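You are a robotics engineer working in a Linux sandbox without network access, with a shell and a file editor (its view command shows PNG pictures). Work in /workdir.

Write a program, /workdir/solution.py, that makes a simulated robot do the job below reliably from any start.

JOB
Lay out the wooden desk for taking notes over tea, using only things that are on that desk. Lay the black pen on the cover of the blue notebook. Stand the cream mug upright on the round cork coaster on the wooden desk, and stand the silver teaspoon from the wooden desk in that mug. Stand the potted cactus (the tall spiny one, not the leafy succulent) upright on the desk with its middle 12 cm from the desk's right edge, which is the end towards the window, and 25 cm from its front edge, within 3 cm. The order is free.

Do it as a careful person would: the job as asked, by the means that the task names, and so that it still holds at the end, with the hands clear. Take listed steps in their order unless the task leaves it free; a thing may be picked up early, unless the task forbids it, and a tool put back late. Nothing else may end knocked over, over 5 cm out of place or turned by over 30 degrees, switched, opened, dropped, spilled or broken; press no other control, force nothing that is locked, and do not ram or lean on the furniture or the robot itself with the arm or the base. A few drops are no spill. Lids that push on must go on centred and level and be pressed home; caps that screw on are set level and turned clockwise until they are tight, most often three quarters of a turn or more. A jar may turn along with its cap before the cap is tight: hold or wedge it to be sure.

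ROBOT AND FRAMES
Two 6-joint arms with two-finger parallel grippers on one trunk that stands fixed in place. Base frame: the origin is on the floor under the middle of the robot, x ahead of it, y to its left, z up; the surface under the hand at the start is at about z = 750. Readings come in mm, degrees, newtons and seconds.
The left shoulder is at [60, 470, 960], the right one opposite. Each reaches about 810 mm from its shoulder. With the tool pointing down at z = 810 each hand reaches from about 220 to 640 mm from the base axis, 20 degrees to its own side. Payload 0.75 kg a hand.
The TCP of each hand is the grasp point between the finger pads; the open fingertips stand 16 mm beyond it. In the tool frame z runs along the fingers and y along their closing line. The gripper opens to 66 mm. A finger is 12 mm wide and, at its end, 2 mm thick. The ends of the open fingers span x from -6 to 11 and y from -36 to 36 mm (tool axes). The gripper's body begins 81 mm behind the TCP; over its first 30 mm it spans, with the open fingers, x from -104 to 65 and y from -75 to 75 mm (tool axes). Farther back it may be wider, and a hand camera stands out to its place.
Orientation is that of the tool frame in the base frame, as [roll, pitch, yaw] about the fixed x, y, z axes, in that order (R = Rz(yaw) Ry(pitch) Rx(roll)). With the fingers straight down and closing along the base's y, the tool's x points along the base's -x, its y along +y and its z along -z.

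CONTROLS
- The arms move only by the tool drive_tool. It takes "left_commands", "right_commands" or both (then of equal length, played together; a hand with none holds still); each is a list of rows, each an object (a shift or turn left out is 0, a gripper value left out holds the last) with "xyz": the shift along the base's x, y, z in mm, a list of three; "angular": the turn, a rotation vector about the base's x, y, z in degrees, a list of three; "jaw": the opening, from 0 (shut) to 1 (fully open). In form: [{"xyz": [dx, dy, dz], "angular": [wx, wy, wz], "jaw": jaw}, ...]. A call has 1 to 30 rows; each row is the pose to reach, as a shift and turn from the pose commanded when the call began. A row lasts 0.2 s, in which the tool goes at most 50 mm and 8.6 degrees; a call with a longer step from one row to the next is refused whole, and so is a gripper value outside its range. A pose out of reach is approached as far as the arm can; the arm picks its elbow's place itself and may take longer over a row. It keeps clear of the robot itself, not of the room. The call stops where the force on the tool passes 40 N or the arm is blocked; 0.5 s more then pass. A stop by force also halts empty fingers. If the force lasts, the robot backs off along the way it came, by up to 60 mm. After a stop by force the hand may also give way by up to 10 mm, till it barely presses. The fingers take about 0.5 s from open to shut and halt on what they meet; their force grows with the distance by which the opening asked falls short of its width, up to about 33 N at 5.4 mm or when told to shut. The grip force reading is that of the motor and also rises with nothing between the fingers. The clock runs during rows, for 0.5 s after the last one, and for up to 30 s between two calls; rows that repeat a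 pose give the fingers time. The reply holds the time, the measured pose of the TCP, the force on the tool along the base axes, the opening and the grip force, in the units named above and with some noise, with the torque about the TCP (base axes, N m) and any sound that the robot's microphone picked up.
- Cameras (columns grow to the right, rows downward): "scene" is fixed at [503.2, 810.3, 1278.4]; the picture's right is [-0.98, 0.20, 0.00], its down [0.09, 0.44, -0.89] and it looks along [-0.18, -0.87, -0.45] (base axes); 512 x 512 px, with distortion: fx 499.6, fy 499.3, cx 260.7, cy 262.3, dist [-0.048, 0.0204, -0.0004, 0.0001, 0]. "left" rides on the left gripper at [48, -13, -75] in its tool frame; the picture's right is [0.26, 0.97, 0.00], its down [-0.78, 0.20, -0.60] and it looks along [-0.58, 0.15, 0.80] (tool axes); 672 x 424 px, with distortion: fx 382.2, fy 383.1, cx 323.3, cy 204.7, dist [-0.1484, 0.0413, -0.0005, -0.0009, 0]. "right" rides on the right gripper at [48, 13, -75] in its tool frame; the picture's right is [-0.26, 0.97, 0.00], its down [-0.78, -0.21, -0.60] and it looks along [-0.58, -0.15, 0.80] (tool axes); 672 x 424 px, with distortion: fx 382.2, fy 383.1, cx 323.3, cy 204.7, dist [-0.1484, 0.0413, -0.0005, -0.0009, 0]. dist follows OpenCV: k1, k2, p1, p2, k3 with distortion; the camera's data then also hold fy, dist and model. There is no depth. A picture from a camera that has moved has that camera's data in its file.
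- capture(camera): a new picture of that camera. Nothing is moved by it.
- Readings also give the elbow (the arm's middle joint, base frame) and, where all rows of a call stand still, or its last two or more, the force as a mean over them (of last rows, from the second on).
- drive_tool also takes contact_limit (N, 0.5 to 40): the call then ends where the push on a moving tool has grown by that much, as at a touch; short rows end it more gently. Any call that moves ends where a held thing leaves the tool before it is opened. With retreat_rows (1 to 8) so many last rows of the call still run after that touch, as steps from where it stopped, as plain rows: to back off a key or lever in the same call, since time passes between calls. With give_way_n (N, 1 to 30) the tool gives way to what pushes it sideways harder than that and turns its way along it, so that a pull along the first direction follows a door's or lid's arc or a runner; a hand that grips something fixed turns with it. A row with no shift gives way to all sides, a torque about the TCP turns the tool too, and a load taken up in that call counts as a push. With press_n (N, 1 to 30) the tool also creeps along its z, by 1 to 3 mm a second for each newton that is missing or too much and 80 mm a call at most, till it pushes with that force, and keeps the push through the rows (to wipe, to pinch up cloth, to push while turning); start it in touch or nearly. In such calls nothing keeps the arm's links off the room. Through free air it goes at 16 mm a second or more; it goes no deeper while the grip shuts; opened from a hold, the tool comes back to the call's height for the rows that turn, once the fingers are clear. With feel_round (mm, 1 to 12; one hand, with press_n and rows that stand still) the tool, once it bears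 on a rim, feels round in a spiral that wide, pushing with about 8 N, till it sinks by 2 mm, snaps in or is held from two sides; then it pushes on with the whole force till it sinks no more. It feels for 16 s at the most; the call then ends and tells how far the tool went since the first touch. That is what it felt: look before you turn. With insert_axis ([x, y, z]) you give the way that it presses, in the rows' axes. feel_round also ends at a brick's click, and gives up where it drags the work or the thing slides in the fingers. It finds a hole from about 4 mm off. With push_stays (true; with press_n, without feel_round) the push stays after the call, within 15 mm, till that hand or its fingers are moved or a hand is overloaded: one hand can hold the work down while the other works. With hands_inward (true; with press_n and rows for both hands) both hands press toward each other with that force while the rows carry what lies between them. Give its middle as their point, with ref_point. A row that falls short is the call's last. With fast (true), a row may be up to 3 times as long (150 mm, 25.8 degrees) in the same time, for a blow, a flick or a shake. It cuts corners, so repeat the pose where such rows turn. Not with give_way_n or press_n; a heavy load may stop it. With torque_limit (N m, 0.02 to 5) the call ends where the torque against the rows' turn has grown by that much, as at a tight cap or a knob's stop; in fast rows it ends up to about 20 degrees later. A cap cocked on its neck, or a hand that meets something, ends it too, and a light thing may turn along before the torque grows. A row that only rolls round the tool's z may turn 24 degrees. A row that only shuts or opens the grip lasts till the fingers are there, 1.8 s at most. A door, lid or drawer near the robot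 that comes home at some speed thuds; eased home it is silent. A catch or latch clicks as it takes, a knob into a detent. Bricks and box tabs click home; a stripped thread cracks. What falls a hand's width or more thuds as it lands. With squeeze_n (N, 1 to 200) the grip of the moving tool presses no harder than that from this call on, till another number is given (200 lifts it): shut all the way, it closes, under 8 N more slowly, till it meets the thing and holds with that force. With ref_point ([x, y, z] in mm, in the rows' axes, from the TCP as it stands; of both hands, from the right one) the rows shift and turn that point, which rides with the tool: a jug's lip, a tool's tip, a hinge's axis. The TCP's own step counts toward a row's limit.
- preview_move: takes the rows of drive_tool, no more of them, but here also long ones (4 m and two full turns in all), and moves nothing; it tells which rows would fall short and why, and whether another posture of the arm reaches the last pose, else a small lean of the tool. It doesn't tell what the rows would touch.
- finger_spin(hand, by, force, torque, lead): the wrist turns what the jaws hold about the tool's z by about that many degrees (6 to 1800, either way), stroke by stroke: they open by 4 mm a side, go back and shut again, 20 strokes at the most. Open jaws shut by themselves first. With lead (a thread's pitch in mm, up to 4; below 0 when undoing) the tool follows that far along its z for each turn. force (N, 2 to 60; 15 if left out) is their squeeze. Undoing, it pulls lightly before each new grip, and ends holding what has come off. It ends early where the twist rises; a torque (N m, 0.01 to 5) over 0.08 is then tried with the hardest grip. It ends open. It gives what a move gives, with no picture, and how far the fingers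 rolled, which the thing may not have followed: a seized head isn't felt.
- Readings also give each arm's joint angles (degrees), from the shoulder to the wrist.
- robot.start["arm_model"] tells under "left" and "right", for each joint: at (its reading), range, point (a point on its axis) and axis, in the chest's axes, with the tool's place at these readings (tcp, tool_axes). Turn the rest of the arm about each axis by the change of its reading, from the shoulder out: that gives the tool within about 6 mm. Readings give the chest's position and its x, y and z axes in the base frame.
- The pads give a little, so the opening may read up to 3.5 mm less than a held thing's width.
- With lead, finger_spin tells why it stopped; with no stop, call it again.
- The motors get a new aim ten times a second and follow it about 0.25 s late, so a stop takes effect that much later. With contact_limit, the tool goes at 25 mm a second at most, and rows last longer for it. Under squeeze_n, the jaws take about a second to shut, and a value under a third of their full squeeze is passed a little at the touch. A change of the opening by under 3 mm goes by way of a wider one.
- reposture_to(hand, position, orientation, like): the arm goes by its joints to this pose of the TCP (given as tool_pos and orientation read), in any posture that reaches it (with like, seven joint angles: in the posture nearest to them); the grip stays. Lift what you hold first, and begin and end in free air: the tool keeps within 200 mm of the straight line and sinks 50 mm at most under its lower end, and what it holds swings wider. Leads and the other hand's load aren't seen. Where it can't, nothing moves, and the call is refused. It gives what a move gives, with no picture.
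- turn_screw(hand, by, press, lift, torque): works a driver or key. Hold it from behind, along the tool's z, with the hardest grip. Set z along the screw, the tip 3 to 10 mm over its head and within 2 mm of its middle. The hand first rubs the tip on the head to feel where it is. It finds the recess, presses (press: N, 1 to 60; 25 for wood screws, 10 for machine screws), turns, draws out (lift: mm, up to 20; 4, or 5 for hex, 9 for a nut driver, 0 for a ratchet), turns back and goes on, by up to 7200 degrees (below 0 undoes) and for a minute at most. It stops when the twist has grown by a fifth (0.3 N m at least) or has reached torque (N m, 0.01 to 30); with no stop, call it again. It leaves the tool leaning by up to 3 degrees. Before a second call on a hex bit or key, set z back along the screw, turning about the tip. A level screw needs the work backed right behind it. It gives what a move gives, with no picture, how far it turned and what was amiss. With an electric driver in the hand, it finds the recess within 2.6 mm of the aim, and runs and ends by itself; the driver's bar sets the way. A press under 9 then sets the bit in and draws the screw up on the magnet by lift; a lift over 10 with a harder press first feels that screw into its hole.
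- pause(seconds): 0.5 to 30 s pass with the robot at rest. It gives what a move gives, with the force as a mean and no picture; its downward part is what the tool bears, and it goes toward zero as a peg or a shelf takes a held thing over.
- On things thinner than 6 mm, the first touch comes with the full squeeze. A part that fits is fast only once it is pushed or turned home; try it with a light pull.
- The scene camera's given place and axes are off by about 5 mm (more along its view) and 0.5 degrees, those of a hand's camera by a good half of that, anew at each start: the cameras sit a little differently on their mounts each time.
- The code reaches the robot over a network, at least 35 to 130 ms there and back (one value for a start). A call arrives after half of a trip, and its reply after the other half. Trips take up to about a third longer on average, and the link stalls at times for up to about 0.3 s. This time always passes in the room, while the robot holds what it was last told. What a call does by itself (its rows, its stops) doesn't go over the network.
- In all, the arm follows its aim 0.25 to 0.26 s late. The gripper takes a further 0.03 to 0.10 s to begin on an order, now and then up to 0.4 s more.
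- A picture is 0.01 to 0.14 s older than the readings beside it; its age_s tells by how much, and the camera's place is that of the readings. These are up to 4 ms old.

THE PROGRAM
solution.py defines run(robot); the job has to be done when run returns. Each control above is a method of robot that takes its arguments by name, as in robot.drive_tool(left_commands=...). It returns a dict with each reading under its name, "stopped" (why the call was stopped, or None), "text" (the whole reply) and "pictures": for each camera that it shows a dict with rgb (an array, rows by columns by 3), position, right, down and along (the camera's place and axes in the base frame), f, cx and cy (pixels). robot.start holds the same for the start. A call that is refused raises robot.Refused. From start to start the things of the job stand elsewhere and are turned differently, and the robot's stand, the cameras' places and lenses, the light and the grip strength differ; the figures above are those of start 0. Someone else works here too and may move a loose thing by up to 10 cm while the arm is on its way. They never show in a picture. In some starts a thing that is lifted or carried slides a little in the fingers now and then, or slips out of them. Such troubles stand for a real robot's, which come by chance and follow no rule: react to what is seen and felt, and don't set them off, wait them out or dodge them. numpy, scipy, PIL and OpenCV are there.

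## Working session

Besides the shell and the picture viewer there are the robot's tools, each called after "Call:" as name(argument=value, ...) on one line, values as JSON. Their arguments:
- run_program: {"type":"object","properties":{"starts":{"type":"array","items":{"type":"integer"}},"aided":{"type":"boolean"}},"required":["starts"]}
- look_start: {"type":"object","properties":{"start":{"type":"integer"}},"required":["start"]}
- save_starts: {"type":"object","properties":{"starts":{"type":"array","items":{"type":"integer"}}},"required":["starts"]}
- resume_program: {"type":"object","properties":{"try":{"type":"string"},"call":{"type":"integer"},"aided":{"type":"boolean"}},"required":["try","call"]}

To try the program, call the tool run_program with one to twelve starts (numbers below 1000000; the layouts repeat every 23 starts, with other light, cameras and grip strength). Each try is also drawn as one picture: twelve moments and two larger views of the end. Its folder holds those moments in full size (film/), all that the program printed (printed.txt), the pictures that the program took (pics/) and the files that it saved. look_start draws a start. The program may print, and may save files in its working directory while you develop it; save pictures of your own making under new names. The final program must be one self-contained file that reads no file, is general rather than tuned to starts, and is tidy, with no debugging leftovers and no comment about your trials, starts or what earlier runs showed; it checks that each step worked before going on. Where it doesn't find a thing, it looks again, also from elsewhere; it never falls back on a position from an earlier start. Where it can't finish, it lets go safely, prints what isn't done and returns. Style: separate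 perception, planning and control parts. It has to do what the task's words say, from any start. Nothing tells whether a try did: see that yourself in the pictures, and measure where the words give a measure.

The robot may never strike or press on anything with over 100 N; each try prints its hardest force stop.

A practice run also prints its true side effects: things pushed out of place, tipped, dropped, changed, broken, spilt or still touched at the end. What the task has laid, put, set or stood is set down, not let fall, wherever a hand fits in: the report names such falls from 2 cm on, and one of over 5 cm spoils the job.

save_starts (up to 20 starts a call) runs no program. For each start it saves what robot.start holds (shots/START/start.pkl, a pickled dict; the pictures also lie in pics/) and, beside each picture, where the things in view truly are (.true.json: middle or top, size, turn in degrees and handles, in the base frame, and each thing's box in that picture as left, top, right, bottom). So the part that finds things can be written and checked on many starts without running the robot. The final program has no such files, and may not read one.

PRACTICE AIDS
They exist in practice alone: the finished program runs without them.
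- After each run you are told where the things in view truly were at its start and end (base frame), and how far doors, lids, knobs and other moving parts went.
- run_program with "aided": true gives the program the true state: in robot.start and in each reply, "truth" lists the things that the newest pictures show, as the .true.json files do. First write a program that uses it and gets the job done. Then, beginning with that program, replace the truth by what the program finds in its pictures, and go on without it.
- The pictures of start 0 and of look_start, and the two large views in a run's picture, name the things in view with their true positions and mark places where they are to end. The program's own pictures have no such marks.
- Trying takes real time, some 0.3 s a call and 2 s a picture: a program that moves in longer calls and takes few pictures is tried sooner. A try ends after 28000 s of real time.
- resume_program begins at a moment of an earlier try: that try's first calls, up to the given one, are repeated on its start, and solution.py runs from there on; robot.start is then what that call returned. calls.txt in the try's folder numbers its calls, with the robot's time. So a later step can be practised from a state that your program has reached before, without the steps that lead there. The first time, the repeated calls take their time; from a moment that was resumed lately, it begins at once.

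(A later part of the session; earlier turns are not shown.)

View /workdir/view/p.png

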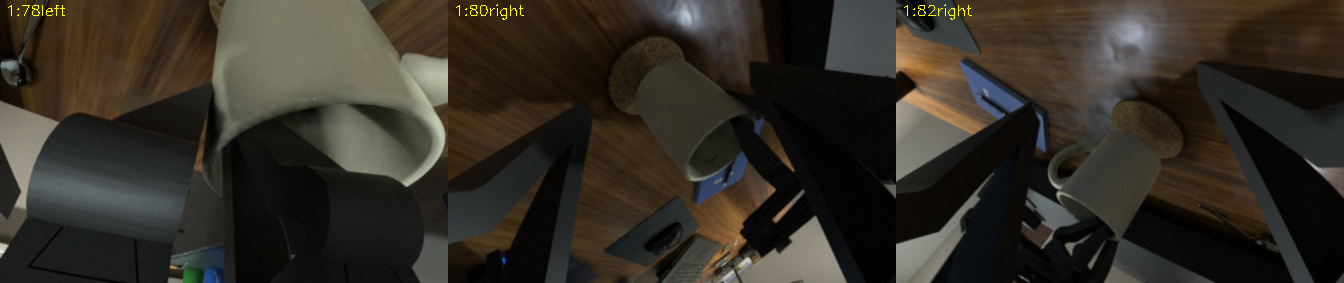

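```bash
cd /workdir && wc -l src/*.py dev/devtail.py && cat src/p0_head.py src/p1_kin.py src/p2_view.py
```

```text
    20 src/p0_head.py
   133 src/p1_kin.py
   252 src/p2_view.py
   327 src/p3_things.py
   266 src/p4_room.py
   460 src/p5_plan.py
   150 src/p6_control.py
   165 src/p7_look.py
   217 src/p8_job.py
    46 dev/devtail.py
  2036 total
"""Lays out the desk: pen on the notebook, mug on the coaster, teaspoon in the mug, cactus in its place.

Parts: geometry and kinematics, perception, planning, control, and the job itself.
Lengths are in mm and angles in radians unless a name says otherwise; places are in the base frame.
"""
import contextlib
import copy
import itertools
from collections import namedtuple

import cv2
import numpy as np
from scipy.optimize import least_squares
from scipy.spatial.transform import Rotation

HANDS = ("left", "right")
DESK_Z = 750.0
rad = np.radians


# ======================================================================================================
# Geometry and kinematics
# ======================================================================================================

SHOULDER = {"left": np.array([60.0, 470.0, 960.0]), "right": np.array([60.0, -470.0, 960.0])}
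UPPER_ARM, UPPER_ARM_BEND = np.hypot(300, 59.55), np.arctan2(59.55, 300)
FOREARM, HAND_LENGTH = 300.0, 199.7
JOINT_RANGE = rad([[-175, -104, 2, -175, -105, -175], [175, 70, 178, 175, 126, 175]])
FULL_GAP, FINGERTIP = 66.0, 16.0
TRUNK_LOW, TRUNK_HIGH = np.array([-150.0, -610.0, 773.0]), np.array([171.0, 610.0, 833.0])
UP = np.array([0.0, 0.0, 1.0])


def turn(axis, angle):
    """Rotation matrices about axis 0, 1 or 2 for an array of angles."""
    c, s = np.cos(angle), np.sin(angle)
    i, j = (axis + 1) % 3, (axis + 2) % 3
    m = np.zeros(np.shape(angle) + (3, 3))
    m[..., axis, axis] = 1
    m[..., i, i], m[..., i, j], m[..., j, i], m[..., j, j] = c, -s, s, c
    return m


def frame(axes=np.eye(3), origin=(0, 0, 0)):
    """Homogeneous transforms from arrays of rotations and origins."""
    axes, origin = np.asarray(axes, float), np.asarray(origin, float)
    m = np.zeros(np.broadcast_shapes(axes.shape[:-2], origin.shape[:-1]) + (4, 4))
    m[..., :3, :3], m[..., :3, 3], m[..., 3, 3] = axes, origin, 1
    return m


def upright(x, y, yaw=0.0, z=DESK_Z):
    return frame(turn(2, yaw), np.stack(np.broadcast_arrays(x, y, z), -1))


def shifted(pose, shift):
    return frame(pose[..., :3, :3], pose[..., :3, 3] + shift)


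def transform(pose, points):
    return np.asarray(points, float) @ np.swapaxes(pose[..., :3, :3], -1, -2) + pose[..., None, :3, 3]


def inverse(pose):
    return np.linalg.inv(pose)


def yaw_of(pose):
    return np.arctan2(pose[1, 0], pose[0, 0])


def norm(vectors):
    return np.sqrt(np.sum(np.square(vectors), -1))


def unit(vectors):
    return vectors / np.maximum(norm(vectors), 1e-9)[..., None]


def turn_between(a, b):
    """Rotation vector, in base axes, that takes pose a to pose b."""
    return Rotation.from_matrix(b[..., :3, :3] @ np.swapaxes(a[..., :3, :3], -1, -2)).as_rotvec()


def tool_axes(heading, tilt, roll=0.0):
    """Fingers down, leaning by tilt so that they point toward heading, then rolled about themselves."""
    return turn(2, heading) @ turn(1, -np.asarray(tilt)) @ np.diag([-1.0, 1.0, -1.0]) @ turn(2, roll)


def combinations(*choices):
    """Every combination of the given values, as one flat array for each argument."""
    return [a.ravel() for a in np.meshgrid(*[np.asarray(c, float) for c in choices], indexing="ij")]


def ring(radius, z, count=24):
    a = np.arange(count) * 2 * np.pi / count
    return np.stack([radius * np.cos(a), radius * np.sin(a), np.full(count, float(z))], -1)


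def box_corners(low, high):
    return np.array(list(itertools.product(*zip(low, high))), float)


class ArmModel:
    """Kinematics of one arm in terms of its joint readings, given its shoulder's frame and the joints' zero errors."""

    def __init__(self, shoulder, zeros=0.0):
        self.shoulder, self.zeros = shoulder, zeros

    def chain(self, joints):
        """Elbow, wrist and tool pose for an array of joint vectors."""
        q = np.moveaxis(joints + self.zeros, -1, 0)
        waist = self.shoulder[:3, :3] @ turn(2, q[0])
        elbow = self.shoulder[:3, 3] + (waist @ turn(1, q[1] + UPPER_ARM_BEND))[..., 2] * UPPER_ARM
        forearm = waist @ turn(1, q[1] + q[2])
        wrist = elbow + forearm[..., 2] * FOREARM
        axes = forearm @ turn(2, q[3]) @ turn(1, q[4]) @ turn(2, q[5])
        return elbow, wrist, frame(axes, wrist + axes[..., 2] * HAND_LENGTH)

    def pose(self, joints):
        return self.chain(joints)[2]

    def solve(self, pose):
        """Joint vectors (elbow up, wrist bent forward) for an array of tool poses; NaN where out of reach."""
        pose = inverse(self.shoulder) @ pose
        wrist = pose[..., :3, 3] - pose[..., :3, 2] * HAND_LENGTH
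        reach = norm(wrist)
        with np.errstate(invalid="ignore"):
            bend = np.arccos((reach ** 2 - UPPER_ARM ** 2 - FOREARM ** 2) / (2 * UPPER_ARM * FOREARM))
        waist = np.arctan2(wrist[..., 1], wrist[..., 0])
        lean = np.arccos(wrist[..., 2] / reach) - np.arctan2(FOREARM * np.sin(bend), UPPER_ARM + FOREARM * np.cos(bend))
        m = np.swapaxes(turn(2, waist) @ turn(1, lean + bend), -1, -2) @ pose[..., :3, :3]
        q = [waist, lean - UPPER_ARM_BEND, bend + UPPER_ARM_BEND, np.arctan2(m[..., 1, 2], m[..., 0, 2]),
             np.arccos(np.clip(m[..., 2, 2], -1, 1)), np.arctan2(m[..., 2, 1], -m[..., 2, 0])]
        return np.stack(q, -1) - self.zeros


NOMINAL_ARM = {hand: ArmModel(frame(origin=SHOULDER[hand])) for hand in HANDS}


def read_pose(reply, hand):
    axes = Rotation.from_euler("xyz", reply[hand + "_orientation"], degrees=True).as_matrix()
    return frame(axes, reply[hand + "_tool_pos"])


def finger_corners(gap, side):
    """Corners of the hull of one finger in the tool frame."""
    corners = np.array([(-2.1, 0, 16), (8.9, 0, 16), (-2.1, 2, 16), (8.9, 2, 16),
                        (-25, 2, -50), (27, 2, -50), (-15, 31, -45), (19, 31, -45)], float)
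    corners[:, 1] = side * (corners[:, 1] + gap / 2)
    return corners


# ======================================================================================================
# Perception: pictures and self-calibration
# ======================================================================================================

def ramp(value, low, high):
    return np.clip((value - low) / (high - low), 0, 1)


def blur(image, sigma):
    return cv2.GaussianBlur(image, (0, 0), sigma)


def stated_pose(picture):
    u, _, v = np.linalg.svd(np.array([picture["right"], picture["down"], picture["along"]], float).T)
    return frame(u @ v, picture["position"])


class Grid:
    """A level raster: rows run along the base's x and columns along its y."""

    def __init__(self, low, high, step):
        self.low, self.step = np.array(low, float), step
        self.shape = tuple(int(n) for n in np.ceil((np.array(high) - self.low) / step))

    def place(self, cells):
        return self.low + np.asarray(cells) * self.step

    def places(self):
        return self.place(np.moveaxis(np.indices(self.shape), 0, -1))

    def cell(self, places):
        return (np.asarray(places)[..., :2] - self.low) / self.step


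class View:
    """One picture without lens distortion, the pose of its camera, and the pixels that show the room."""

    def __init__(self, camera, picture):
        self.camera, self.joints = camera, None
        self.pose = self.stated = stated_pose(picture)
        rgb = np.asarray(picture["rgb"], np.uint8)
        lens = np.array([[picture["f"], 0, picture["cx"]], [0, picture.get("fy", picture["f"]), picture["cy"]], [0, 0, 1]])
        border = (np.array(rgb.shape[1::-1]) * 0.07).astype(int)
        self.size = tuple(int(n) for n in np.array(rgb.shape[1::-1]) + 2 * border)
        self.lens = lens.copy()
        self.lens[:2, 2] += border
        distortion = np.asarray(picture.get("dist", np.zeros(5)), float)
        maps = cv2.initUndistortRectifyMap(lens, distortion, None, self.lens, self.size, cv2.CV_32FC1)
        self.rgb = cv2.remap(rgb, *maps, cv2.INTER_CUBIC, borderMode=cv2.BORDER_REPLICATE)
        self.clear = cv2.remap(np.full(rgb.shape[:2], 255, np.uint8), *maps, cv2.INTER_NEAREST)

    @property
    def eye(self):
        return self.pose[:3, 3]

    def project(self, points):
        """Pixels of points; those behind the camera land far outside the picture."""
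        seen = (points - self.eye) @ (self.pose[:3, :3] @ self.lens.T)
        return np.where(seen[..., 2:] > 1, seen[..., :2] / np.maximum(seen[..., 2:], 1), -1e4)

    def sample(self, image, pixels):
        """Values of an image of this view at pixels; zero outside it."""
        flat = np.clip(pixels, -9, 9999).reshape(-1, 2).astype(np.float32)
        padded = np.pad(flat, ((0, -len(flat) % 256), (0, 0))).reshape(-1, 256, 2)
        values = cv2.remap(image, padded, None, cv2.INTER_LINEAR)
        return values.reshape((-1,) + image.shape[2:])[:len(flat)].reshape(pixels.shape[:-1] + image.shape[2:])

    def on_plane(self, image, origin, row_step, column_step, shape):
        """An image of this view as it falls on a raster in space."""
        mapping = self.lens @ self.pose[:3, :3].T @ np.array([column_step, row_step, origin - self.eye]).T
        flat = cv2.warpPerspective(image, mapping, shape[::-1], flags=cv2.INTER_LINEAR | cv2.WARP_INVERSE_MAP)
        rows, columns = np.arange(shape[0])[:, None], np.arange(shape[1])
        flat[mapping[2, 0] * columns < 1 - mapping[2, 1] * rows - mapping[2, 2]] = 0
        return flat

    def from_above(self, image, grid, z):
        return self.on_plane(image, np.append(grid.low, z), (grid.step, 0, 0), (0, grid.step, 0), grid.shape)

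    def cover(self, corners, margin=0):
        """Mask of the pixels behind the convex hull of some points."""
        depth = (corners - self.eye) @ self.pose[:3, 2] - 5
        front, back = np.nonzero((depth[:, None] > 0) & (depth[None] <= 0))
        share = (depth[front] / (depth[front] - depth[back]))[:, None]
        points = np.vstack([corners[depth > 0], corners[front] + share * (corners[back] - corners[front])])
        mask = np.zeros(self.size[::-1], np.uint8)
        if len(points):
            hull = cv2.convexHull(np.round(self.project(points)).astype(np.int32))
            cv2.fillPoly(mask, [hull], 255)
            if margin:
                cv2.polylines(mask, [hull], True, 255, 2 * margin)
        return mask > 0

    def hide(self, corners, margin):
        self.clear[self.cover(corners, margin)] = 0

    def hide_spheres(self, spheres):
        seen = transform(inverse(self.pose), spheres[:, :3])
        for pixel, centre, radius in zip(self.project(spheres[:, :3]), seen, spheres[:, 3] + 6):
            if centre[2] > max(radius, 0.4 * norm(centre)):
                size = self.lens[0, 0] * radius * norm(centre) / centre[2] ** 2
                cv2.circle(self.clear, (int(pixel[0]), int(pixel[1])), int(size), 0, -1)

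    def without(self, things):
        """The clear pixels that show neither the trunk nor one of these things."""
        clear = self.clear.copy()
        for hull in [box_corners(TRUNK_LOW - [8, 8, 2], TRUNK_HIGH + 8)] + [h for t in things for h in t.hulls()]:
            clear[self.cover(hull, 3)] = 0
        return clear

    def shades(self, sigma=0.8):
        """Log brightness, redness (red over green) and yellowness (green over blue) of every pixel."""
        red, green, blue = cv2.split(np.log(blur(self.rgb.astype(np.float32), sigma) + 6))
        return cv2.merge([(red + green + blue) / 3, red - green, green - blue])


Grain = namedtuple("Grain", "view pose texture mask")


class Calibration:
    """Learns the joints' zero errors and how the cameras sit, by matching the desk's grain between views."""

    GRID = Grid((110, -620), (850, 600), 1.0)
    PATCH = 20
    ARM_SPREAD = np.r_[rad([0.8, 0.5, 0.5, 2.5, 2.5, 3]),   # joint zeros
                       2, 2, 5, rad([0.3, 0.3, 0.3]),       # the camera on its mount
                       6, 4, 1.5, rad([0.3, 0.3, 0.01])]    # the arm on the trunk
    SPREAD = np.r_[ARM_SPREAD, ARM_SPREAD, 4, 4, 8, rad([0.4] * 3)]
    SLOT = {"left": np.arange(18), "right": np.arange(18, 36), "scene": np.arange(36, 42)}

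    def __init__(self, start):
        self.stated_mount = {h: inverse(read_pose(start, h)) @ stated_pose(start["pictures"][h]) for h in HANDS}
        self.errors = np.zeros(len(self.SPREAD))
        self.views, self.matches = [], []

    def arm(self, hand, nudge=0.0):
        errors = self.errors[self.SLOT[hand]] + nudge
        return ArmModel(frame(origin=SHOULDER[hand]) @ self._slip(errors[12:]), errors[:6])

    def mount(self, hand):
        """Pose of a hand's camera in its tool frame."""
        return self.stated_mount[hand] @ self._slip(self.errors[self.SLOT[hand][6:12]])

    @staticmethod
    def _slip(errors):
        return frame(Rotation.from_rotvec(errors[3:]).as_matrix(), errors[:3])

    def camera_pose(self, view, nudge=0.0):
        errors = self.errors[self.SLOT[view.camera]] + nudge
        if view.camera == "scene":
            return view.stated @ self._slip(errors)
        return self.arm(view.camera, nudge).pose(view.joints) @ self.stated_mount[view.camera] @ self._slip(errors[6:12])

    def learn(self, views):
        """Calibrates afresh from these views, with ever narrower searches."""
        self.views = list(views)
        self._rematch(45, 44, (20, 12, 8, 5, 3, 2, 1.5, 1))
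        self._rematch(12, 36, (3, 2, 1, 0.7))
        self.polish()

    def polish(self, things=()):
        """A last narrow round, in which the things known by now are not taken for desk."""
        self._rematch(5, 30, (1, 0.5, 0.4, 0.4), things)

    def extend(self, view, things):
        """Takes one more view into the calibration, so that it also holds at that posture."""
        grain = self._grain(view, things)
        self.views.append(view)
        self.matches += [m for other in self.grains for m in self._match(grain, other, 6, 24)]
        self._adjust((2, 1, 0.5, 0.4))

    def _rematch(self, reach, spacing, tolerances, things=()):
        self.grains = [self._grain(view, things) for view in self.views]
        self.matches = [m for a, b in itertools.combinations(self.grains, 2) for m in self._match(a, b, reach, spacing)]
        self._adjust(tolerances)

    def _grain(self, view, things):
        """The view's bare wood on the desk plane, as texture of even contrast."""
        shades = view.shades(2.0)
        wood = (view.without(things) > 0) & (shades[..., 1] > 0.16) & (shades[..., 2] > 0.12)
        wood = cv2.erode(wood.astype(np.uint8) * 255, np.ones((7, 7), np.uint8))
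        mask = (view.from_above(wood, self.GRID, DESK_Z) > 250).astype(np.float32)
        grey = np.log(view.from_above(view.rgb.sum(-1, dtype=np.float32), self.GRID, DESK_Z) + 12)

        def smooth(image, sigma):
            return blur(image * mask, sigma) / (blur(mask, sigma) + 1e-4)

        grain = smooth(grey, 0.9) - smooth(grey, 3.5)
        return Grain(view, view.pose, grain * mask / np.sqrt(smooth(grain * grain, 6) + 1e-5), mask > 0)

    def _match(self, first, second, reach, spacing):
        """Rays of two views that meet on the same patches of wood, and in which directions each patch is telling."""
        half, wide = self.PATCH, self.PATCH + reach
        shared = cv2.blur(np.float32(first.mask & second.mask), (2 * half + 1,) * 2)
        cells_a, cells_b, weights = [], [], []
        for row, column in np.argwhere(shared[wide:-wide:spacing, wide:-wide:spacing] > 0.8) * spacing + wide:
            patch = first.texture[row - half:row + half + 1, column - half:column + half + 1]
            window = second.texture[row - wide:row + wide + 1, column - wide:column + wide + 1]
            likeness = cv2.matchTemplate(window, patch, cv2.TM_CCORR) / (np.sum(patch * patch) + 1)
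            _, best, _, (j, i) = cv2.minMaxLoc(likeness)
            if best < 0.42 or min(i, j) < 1 or max(i, j) >= 2 * reach:
                continue
            near = likeness[i - 1:i + 2, j - 1:j + 2].astype(float)
            twist = (near[0, 2] + near[2, 0] - near[0, 0] - near[2, 2]) / 4
            curve = np.array([[3 * best - near[:, 1].sum(), twist], [twist, 3 * best - near[1].sum()]])
            sharpness, directions = np.linalg.eigh(curve)
            if sharpness[0] <= 1e-4:
                continue
            fine = np.linalg.solve(curve, [near[2, 1] - near[0, 1], near[1, 2] - near[1, 0]]) / 2
            cells_a.append((row, column))
            cells_b.append(np.array([row + i, column + j]) - reach + np.clip(fine, -1, 1))
            weights.append(np.sqrt(sharpness / sharpness[1])[:, None] * directions.T)
        if len(weights) < 3:
            return []
        rays = [transform(inverse(grain.pose), np.c_[self.GRID.place(cells), np.full(len(cells), DESK_Z)])
                for grain, cells in ((first, cells_a), (second, cells_b))]
        return [((first.view, rays[0]), (second.view, rays[1]), np.array(weights))]

    def _sensitivity(self, view):
        """How the camera of a view shifts and turns with each of the errors."""
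        slot = self.SLOT[view.camera]
        nudged = np.array([self.camera_pose(view, nudge) for nudge in np.eye(len(slot)) * 1e-5])
        motion = np.zeros((6, len(self.errors)))
        motion[:, slot] = np.c_[nudged[:, :3, 3] - view.eye, turn_between(view.pose, nudged)].T / 1e-5
        return motion

    @staticmethod
    def _land(view, rays):
        """Where rays meet the desk, and how that changes as the camera shifts and turns."""
        rays = rays @ view.pose[:3, :3].T
        rays = rays * (DESK_Z - view.eye[2]) / rays[:, 2:]
        shift = np.concatenate([np.tile(np.eye(2), (len(rays), 1, 1)), -(rays[:, :2] / rays[:, 2:])[..., None]], 2)
        return (view.eye + rays)[:, :2], np.concatenate([shift, np.cross(rays[:, None], shift)], 2)

    def _adjust(self, tolerances):
        """Robust Gauss-Newton steps on the errors, one for each tolerance."""
        for tolerance in tolerances:
            motion = {view: self._sensitivity(view) for view in self.views}
            normal, slope = np.diag(self.SPREAD ** -2.0), self.errors / self.SPREAD ** 2
            for a, b, weights in self.matches:
                (place_a, change_a), (place_b, change_b) = self._land(*a), self._land(*b)
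                miss = np.einsum("nij,nj->ni", weights, place_a - place_b) / tolerance
                trust = 1 / (1 + np.sum(miss ** 2, 1))
                change = weights @ (change_a @ motion[a[0]] - change_b @ motion[b[0]]) / tolerance
                change = (change * trust[:, None, None]).reshape(-1, len(self.errors))
                normal += change.T @ change
                slope += change.T @ (miss * trust[:, None]).ravel()
            self.errors = self.errors - np.linalg.solve(normal, slope)
            self.normal = normal
            for view in self.views:
                view.pose = self.camera_pose(view)
```

```bash
cd /workdir && cat src/p3_things.py
```

```text
# ======================================================================================================
# Perception: the things on the desk
# ======================================================================================================

class Part:
    """A convex piece of a thing: points of its hull in the thing's frame, and its colour."""

    def __init__(self, colour, points, is_round=False, crisp=True, telling=True, fringe=0.0):
        self.colour, self.points = colour, np.array(points, float)
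        self.is_round, self.crisp, self.telling, self.fringe = is_round, crisp, telling, fringe


def lathe(colour, profile, **traits):
    return Part(colour, np.vstack([ring(radius, z, 40) for radius, z in profile]), is_round=True, **traits)


def block(colour, low, high):
    return Part(colour, box_corners(low, high))


def strip(colour, stations, **traits):
    """A piece that is symmetric about the xz plane, given as (x, half width, z)."""
    return Part(colour, [(x, side * half, z) for x, half, z in stations for side in (-1, 1)], **traits)


MUG_RADIUS, MUG_WALL, MUG_FLOOR, MUG_HEIGHT = 39.0, 4.0, 7.0, 95.0
SPOON_TIP = np.array([70.0, 0.0, 9.0])
MUG_HANDLE_LINE = np.array([(44 + 28 * np.cos(a), 0, 52 + 28 * np.sin(a)) for a in rad(np.arange(-75, 76, 15))])
COASTER_HEIGHT, NOTEBOOK_HEIGHT = 6.0, 13.0
SHAPES = {
    "mug": [lathe("pale", [(34, 0), (38, 6), (MUG_RADIUS, 20), (MUG_RADIUS, MUG_HEIGHT)]),
            strip("pale", [(39, 6, 19), (62, 6, 24), (77, 6, 44), (77, 6, 62), (62, 6, 81), (39, 6, 85)],
                  crisp=False, telling=False)],
    "cactus": [lathe("pale", [(22, 0), (29.5, 57)]),
               lathe("green", [(15, 57), (16, 105), (9, 123)], crisp=False, fringe=5)],
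    "notebook": [block("blue", (-75, -105, 10), (77, 105, NOTEBOOK_HEIGHT))],
    "coaster": [lathe("cork", [(49.5, 3), (49.5, COASTER_HEIGHT)])],
    "pen": [Part("grey", [(x, y, 5 + z) for radius, at in ((3, -70), (5, -58), (5, 58), (3, 70))
                          for y, z, x in ring(radius, at, 12)])],
    "spoon": [strip("grey", [(50 + 20 * np.cos(a), 14.5 * np.sin(a), 9) for a in np.linspace(0, np.pi, 11)]),
              strip("grey", [(-70, 2, 2), (-65, 4.5, 2), (-50, 4.5, 3), (-20, 2.8, 7), (20, 1.8, 13)])],
}
THIN = ("pen", "spoon")
CACTUS_ON_ITS_SIDE = frame(turn(1, rad(82.5)), (0, 0, 22))
YAWS = {"notebook": rad(np.arange(0, 180, 5)), "pen": rad(np.arange(0, 180, 4)), "spoon": rad(np.arange(0, 360, 4))}


class Thing:
    """A thing at a pose, with how well the pictures bear that out (support) and how much of it they show (seen)."""

    def __init__(self, name, pose, parts=None, support=0.0, seen=0.0):
        self.name, self.pose, self.parts = name, pose, parts or SHAPES[name]
        self.support, self.seen, self.score = support, seen, 0.0

    @property
    def place(self):
        return self.pose[:3, 3]

    @property
    def is_upright(self):
        return self.pose[2, 2] > 0.97

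    def hulls(self):
        return [transform(self.pose, part.points) for part in self.parts]


def colour_evidence(shades, colour):
    """How much each pixel looks like a colour, from 0 to 1."""
    bright, red, yellow = np.moveaxis(shades, -1, 0)
    if colour == "wood":
        return ramp(red, 0.14, 0.27) * ramp(yellow, 0.1, 0.3)
    if colour == "cork":
        return ramp(red, 0.04, 0.1) * ramp(red, 0.29, 0.2) * ramp(yellow - red, 0.03, 0.11) * ramp(bright, 3.6, 4.6)
    if colour == "blue":
        return ramp(yellow, -0.08, -0.22) * ramp(bright, 3.3, 3.9)
    if colour == "green":
        return ramp(yellow - red, 0.2, 0.36) * ramp(red, -0.05, -0.16) * ramp(yellow, -0.06, 0.04)
    if colour == "pale":
        return ramp(red, 0.17, 0.1) * ramp(red, -0.2, -0.12) * ramp(yellow - red, 0.0, 0.1) * ramp(bright, 2.6, 4.4)
    return ramp(red, 0.25, 0.08) * ramp(yellow, -0.35, -0.12)


class Sight:
    """A view made ready for finding things in it, with the known things that stand in the way left out."""

    def __init__(self, view):
        self.view, self.shades, self.clear = view, view.shades(), view.without(())

    def leave_out(self, things):
        self.clear = self.view.without(things)

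    def shows(self, pixels):
        return self.view.sample(self.clear, pixels) > 250

    def evidence(self, pixels, colour):
        return colour_evidence(self.view.sample(self.shades, pixels), colour)


def mosaic(sights, colour, grid, z):
    """Mean evidence of a colour on a level grid, and the number of views of each cell."""
    total, count = np.zeros(grid.shape, np.float32), np.zeros(grid.shape, np.float32)
    for sight in sights:
        shown = sight.view.from_above(sight.clear, grid, z) > 250
        total += shown * colour_evidence(sight.view.from_above(sight.shades, grid, z), colour)
        count += shown
    return total / np.maximum(count, 1), count


def footprint_kernels(points, step):
    """Filters for the inside of a footprint and for the bands on its two sides."""
    half = int((np.abs(points[:, :2]).max() + 14) / step) + 1
    inside = np.zeros((2 * half + 1,) * 2, np.uint8)
    hull = cv2.convexHull(np.round((points[:, 1::-1] * 0.92 / step + half) * 16).astype(np.int32))
    cv2.fillConvexPoly(inside, hull, 1, shift=4)
    away = cv2.distanceTransform(1 - inside, cv2.DIST_L2, 5) * step
    band = (away > 2.5) & (away < 12)
    across = np.linalg.eigh(np.cov(points[:, :2].T))[1][:, 0]
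    side = np.tensordot(across, np.indices(inside.shape) - half, 1) > 0
    return [(kernel / kernel.sum()).astype(np.float32) for kernel in (inside, band & side, band & ~side)]


def likely_poses(name, sights, grid, allowed, rests, count):
    """The places where the thing's colours fill its footprint and stop at its border, best first."""
    mosaics, best, best_rest = {}, np.zeros(grid.shape), np.zeros(grid.shape, int)
    for index, rest in enumerate(rests):
        scores = []
        for part in SHAPES[name]:
            points = transform(rest, part.points)
            low, high = points[:, 2].min(), points[:, 2].max()
            kernels = footprint_kernels(points, grid.step)
            for share in () if not part.telling else (0.15, 0.7) if high - low > 30 else (0.5,):
                key = part.colour, round(low + share * (high - low))
                if key not in mosaics:
                    mean, views = mosaic(sights, part.colour, grid, key[1])
                    weight = views / (views + 0.2)
                    mosaics[key] = cv2.merge([mean * weight, weight])
                inside, *bands = [cv2.filter2D(mosaics[key], -1, k, borderType=cv2.BORDER_CONSTANT) for k in kernels]
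                around = [(band[..., 0] + 0.01) / (band[..., 1] + 0.03) for band in bands]
                around = np.maximum(*around) if part.colour == "grey" else 0.35 * (around[0] + around[1])
                scores.append(np.maximum(inside[..., 0] - inside[..., 1] * around, 1e-3))
        score = np.exp(np.mean(np.log(scores), 0))
        best_rest[score > best] = index
        best = np.maximum(best, score)
    places = grid.places()
    best = best * allowed(places)
    poses = []
    while len(poses) < count and best.max() > 0.05:
        cell = np.unravel_index(best.argmax(), grid.shape)
        poses.append((best[cell], shifted(rests[best_rest[cell]], np.append(places[cell], 0))))
        best[norm(places - places[cell]) < 22] = 0
    return poses


def outline(thing, view, spacing=4.0):
    """Points along the thing's silhouette in a view, with their outward directions in the picture."""
    hulls = thing.hulls()
    flats = [view.project(hull).astype(np.float32) for hull in hulls]
    if min(flat.min() for flat in flats) < -5000:
        return np.zeros((0, 3)), np.zeros((0, 2))
    loops = [cv2.convexHull(flat, returnPoints=False).ravel() for flat in flats]
    points, normals = [], []
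    for index, part in enumerate(thing.parts):
        if not part.crisp:
            continue
        corners = hulls[index][np.append(loops[index], loops[index][0])]
        length = np.r_[0, np.cumsum(norm(np.diff(corners, axis=0)))]
        along = np.arange(0, length[-1], spacing)
        here, ahead = [np.stack([np.interp(along + d, length, c) for c in corners.T], -1) for d in (0, 0.2)]
        pixels = view.project(here)
        tangent = unit(view.project(ahead) - pixels)
        free = np.ones(len(here), bool)
        for other in set(range(len(hulls))) - {index}:
            polygon = flats[other][loops[other]]
            free &= [cv2.pointPolygonTest(polygon, (float(u), float(v)), True) < -2 for u, v in pixels]
        points.append(here[free])
        normals.append(tangent[free][:, ::-1] * [1, -1])
    return np.vstack(points), np.vstack(normals)


EDGE_OFFSETS = np.arange(-14, 14.01, 0.25)
LEVER = 70.0


def nudged(pose, pivot, move):
    """A pose after a move: three shifts along a pivot's axes and three turns about them, as mm at the lever's end."""
    return pivot @ frame(Rotation.from_rotvec(move[3:] / LEVER).as_matrix(), move[:3]) @ inverse(pivot) @ pose


def edge_profiles(thing, sight, pivot):
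    """Edge strength across each shown point of the outline, and how a move takes the point across it."""
    view = sight.view
    points, normals = outline(thing, view)
    total, pixels = len(points), view.project(points)
    shown = sight.shows(pixels + 3 * normals) & sight.shows(pixels - 3 * normals) if total else np.zeros(0, bool)
    if shown.sum() < 6:
        return None
    points, normals, pixels = points[shown], normals[shown], pixels[shown]
    scale = view.lens[0, 0] / ((points - view.eye) @ view.pose[:3, 2])
    across = pixels[:, None] + EDGE_OFFSETS[:, None] * (scale[:, None] * normals)[:, None]
    reach = (np.maximum(1.6, 0.7 * scale)[:, None] * normals)[:, None]
    inner, outer = across - reach, across + reach
    jump = norm((view.sample(sight.shades, inner) - view.sample(sight.shades, outer)) / [0.4, 0.09, 0.2])
    colour = thing.parts[0].colour
    fits = np.maximum(sight.evidence(inner, colour), sight.evidence(inner - 2.5 * normals[:, None], colour))
    strength = jump ** 2 / (1 + jump ** 2) * (0.25 + 0.75 * fits) * sight.shows(outer) * sight.shows(inner)
    axes = list(pivot[:3, :3].T)
    motions = axes + [np.cross(axis, points - pivot[:3, 3]) / LEVER for axis in axes]
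    slopes = np.stack([np.sum((view.project(points + m) - pixels) * normals, 1) / scale for m in motions], -1)
    return strength, slopes, np.sqrt(np.minimum(scale, 2.5)), len(points) / total


class Edges:
    """The edges that the pictures show round a thing's outline."""

    def __init__(self, thing, sights, pivot):
        profiles = [p for p in (edge_profiles(thing, sight, pivot) for sight in sights) if p]
        self.seen = sum(p[3] for p in profiles)
        if profiles:
            self.strength, self.slopes, self.weights = [np.concatenate([p[k] for p in profiles]) for k in range(3)]

    def support(self, moves):
        """How well the outline lies on edges after each of some small moves."""
        if not self.seen:
            return np.zeros(len(moves))
        columns = np.clip(np.round((moves @ self.slopes.T - EDGE_OFFSETS[0]) * 4).astype(int), 0, len(EDGE_OFFSETS) - 1)
        return self.strength[np.arange(len(self.strength)), columns] @ self.weights / self.weights.sum()


def fit_outline(thing, sights):
    """Shifts and turns a resting thing till its outline lies on edges in the pictures."""
    turns = not thing.parts[0].is_round or not thing.is_upright
    for span in (9.0, 3.0, 1.2):
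        pivot, steps = frame(origin=thing.place), np.linspace(-span, span, 13)
        edges = Edges(thing, sights, pivot)
        moves = np.stack(combinations(steps, steps, [0], [0], [0], steps[::2] / 2 if turns else [0]), -1)
        support = edges.support(moves)
        best = moves[np.argmax(support - 1e-3 * norm(moves))]
        thing = Thing(thing.name, nudged(thing.pose, pivot, best), thing.parts, support.max(), edges.seen)
    return thing


PLAY_IN_GRIP = np.array([6.0, 2.0, 6.0, 3.5, 6.0, 3.5])


def fit_in_grip(thing, tool, sights):
    """Shifts and turns a held thing, as far as the fingers let it, till its outline lies on edges."""
    random, done = np.random.default_rng(0), np.zeros(6)
    for narrowing in (1.0, 0.4):
        edges, best, spread = Edges(thing, sights, tool), np.zeros(6), np.diag(PLAY_IN_GRIP * narrowing) ** 2
        for _ in range(5):
            moves = random.multivariate_normal(best, spread, 700)
            merit = edges.support(moves) - 0.008 * norm((done + moves) / PLAY_IN_GRIP) ** 2
            elite = moves[np.argsort(-merit)[:35]]
            best, spread = elite.mean(0), 1.3 * np.cov(elite.T) + 0.01 * np.eye(6)
        done += best
        thing = Thing(thing.name, nudged(thing.pose, tool, best), thing.parts, edges.support(best[None])[0], edges.seen)
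    return thing


def find_in_grip(thing, tool, sights):
    """How a thing hangs in the fingers, in which it may have slid down and swung round."""
    fits = []
    for swing, slide in zip(*combinations(rad(np.arange(-60, 61, 6 if thing.name in THIN else 12)), (0, 14))):
        pose = shifted(nudged(thing.pose, tool, np.array([0, 0, 0, 0, swing * LEVER, 0])), -slide * UP)
        fits.append(fit_in_grip(Thing(thing.name, pose), tool, sights))
        fits[-1].score = fits[-1].support * min(fits[-1].seen / 0.5, 1) - (0.06 if swing or slide else 0)
    note("in grip", [(round(f.support, 2), round(f.seen, 2), round(np.degrees(norm(turn_between(f.pose, thing.pose)))), round(norm(f.place - thing.place))) for f in [fits[len(fits) // 2 - 1]] + sorted(fits, key=lambda f: -f.score)[:4]])
    return max(fits, key=lambda fit: fit.score)


def turn_to_handle(mug, sights, expected_yaw):
    """The upright mug's pose, turned so that its handle lies where the pictures show it."""
    yaws = rad(np.arange(0, 360, 3))
    poses = upright(*mug.place[:2], yaws, mug.place[2])
    line, left, right = [transform(poses, MUG_HANDLE_LINE + [0, y, 0]) for y in (0, 16, -16)]
    votes = np.zeros(len(yaws)) if expected_yaw is None else 0.5 * np.cos(yaws - expected_yaw)
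    for sight in sights:
        view = sight.view
        pixels = view.project(line)
        shown = sight.shows(pixels) & (view.sample(view.cover(mug.hulls()[0], 3).astype(np.uint8), pixels) == 0)
        beside = np.minimum(sight.evidence(view.project(left), "pale"), sight.evidence(view.project(right), "pale"))
        votes += np.sum(shown * (sight.evidence(pixels, "pale") - np.maximum(beside, 0.3)), 1)
    return poses[np.argmax(votes + np.roll(votes, 1) + np.roll(votes, -1))]


def candidates(name, sights, grid, allowed, z=DESK_Z, expected=None):
    """Matches for a thing that rests at height z within a grid, best first."""
    poses = likely_poses(name, sights, grid, allowed, upright(0, 0, YAWS.get(name, np.zeros(1)), z), 3)
    if name == "cactus":
        poses += likely_poses(name, sights, grid, allowed, upright(0, 0, rad(np.arange(0, 360, 10)), z) @ CACTUS_ON_ITS_SIDE, 2)
    if expected is not None:
        poses.append((0.25, expected))
    found = []
    for likeness, pose in poses:
        thing = fit_outline(Thing(name, pose, [part for part in SHAPES[name] if part.telling]), sights)
        if name == "mug":
            thing.pose = turn_to_handle(thing, sights, None if expected is None else yaw_of(expected))
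        thing.parts, thing.score = SHAPES[name], thing.support * np.sqrt(likeness) * min(thing.seen / 0.6, 1)
        thing.score *= 1 if thing.is_upright else 0.8
        found.append(thing)
    return sorted(found, key=lambda thing: -thing.score)


def spoon_poses_in(mug, headings, leans, tip_offsets, tip_height):
    """Poses of the spoon with its bowl down in the mug, the bowl's tip off the middle toward heading."""
    axes = turn(2, headings) @ turn(1, np.pi / 2 - leans)
    tips = mug.place + turn(2, headings)[..., 0] * tip_offsets[:, None] + tip_height * UP
    return frame(axes, tips) @ frame(origin=-SPOON_TIP)


def find_spoon_in(mug, sights):
    """The spoon, where a thin line rises out of the mug in the pictures; else None."""
    poses = spoon_poses_in(mug, *combinations(rad(np.arange(0, 360, 3)), rad(np.arange(14, 41, 2)), (5, 15, 25)), MUG_FLOOR)
    line = transform(poses, [(x, 0, 4) for x in range(-66, -15, 5)])
    total, count = 0.0, 0.0
    for sight in sights:
        view = sight.view
        across = unit(np.cross(poses[:, None, :3, 0], line - view.eye))
        pixels = [view.project(line + d * across) for d in (0, -8, 8)]
        middle, left, right = [view.sample(sight.shades, p) / [0.3, 0.07, 0.12] for p in pixels]
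        ridge = np.maximum(np.sum((middle - left) * (middle - right), -1), 0)
        shown = sight.shows(pixels[1]) & sight.shows(pixels[2])
        total, count = total + np.sum(shown * ridge / (1 + ridge), 1), count + shown.sum(1)
    votes = total / (count + 3)
    return Thing("spoon", poses[np.argmax(votes)], support=votes.max(), seen=count[np.argmax(votes)] / line.shape[1])
```

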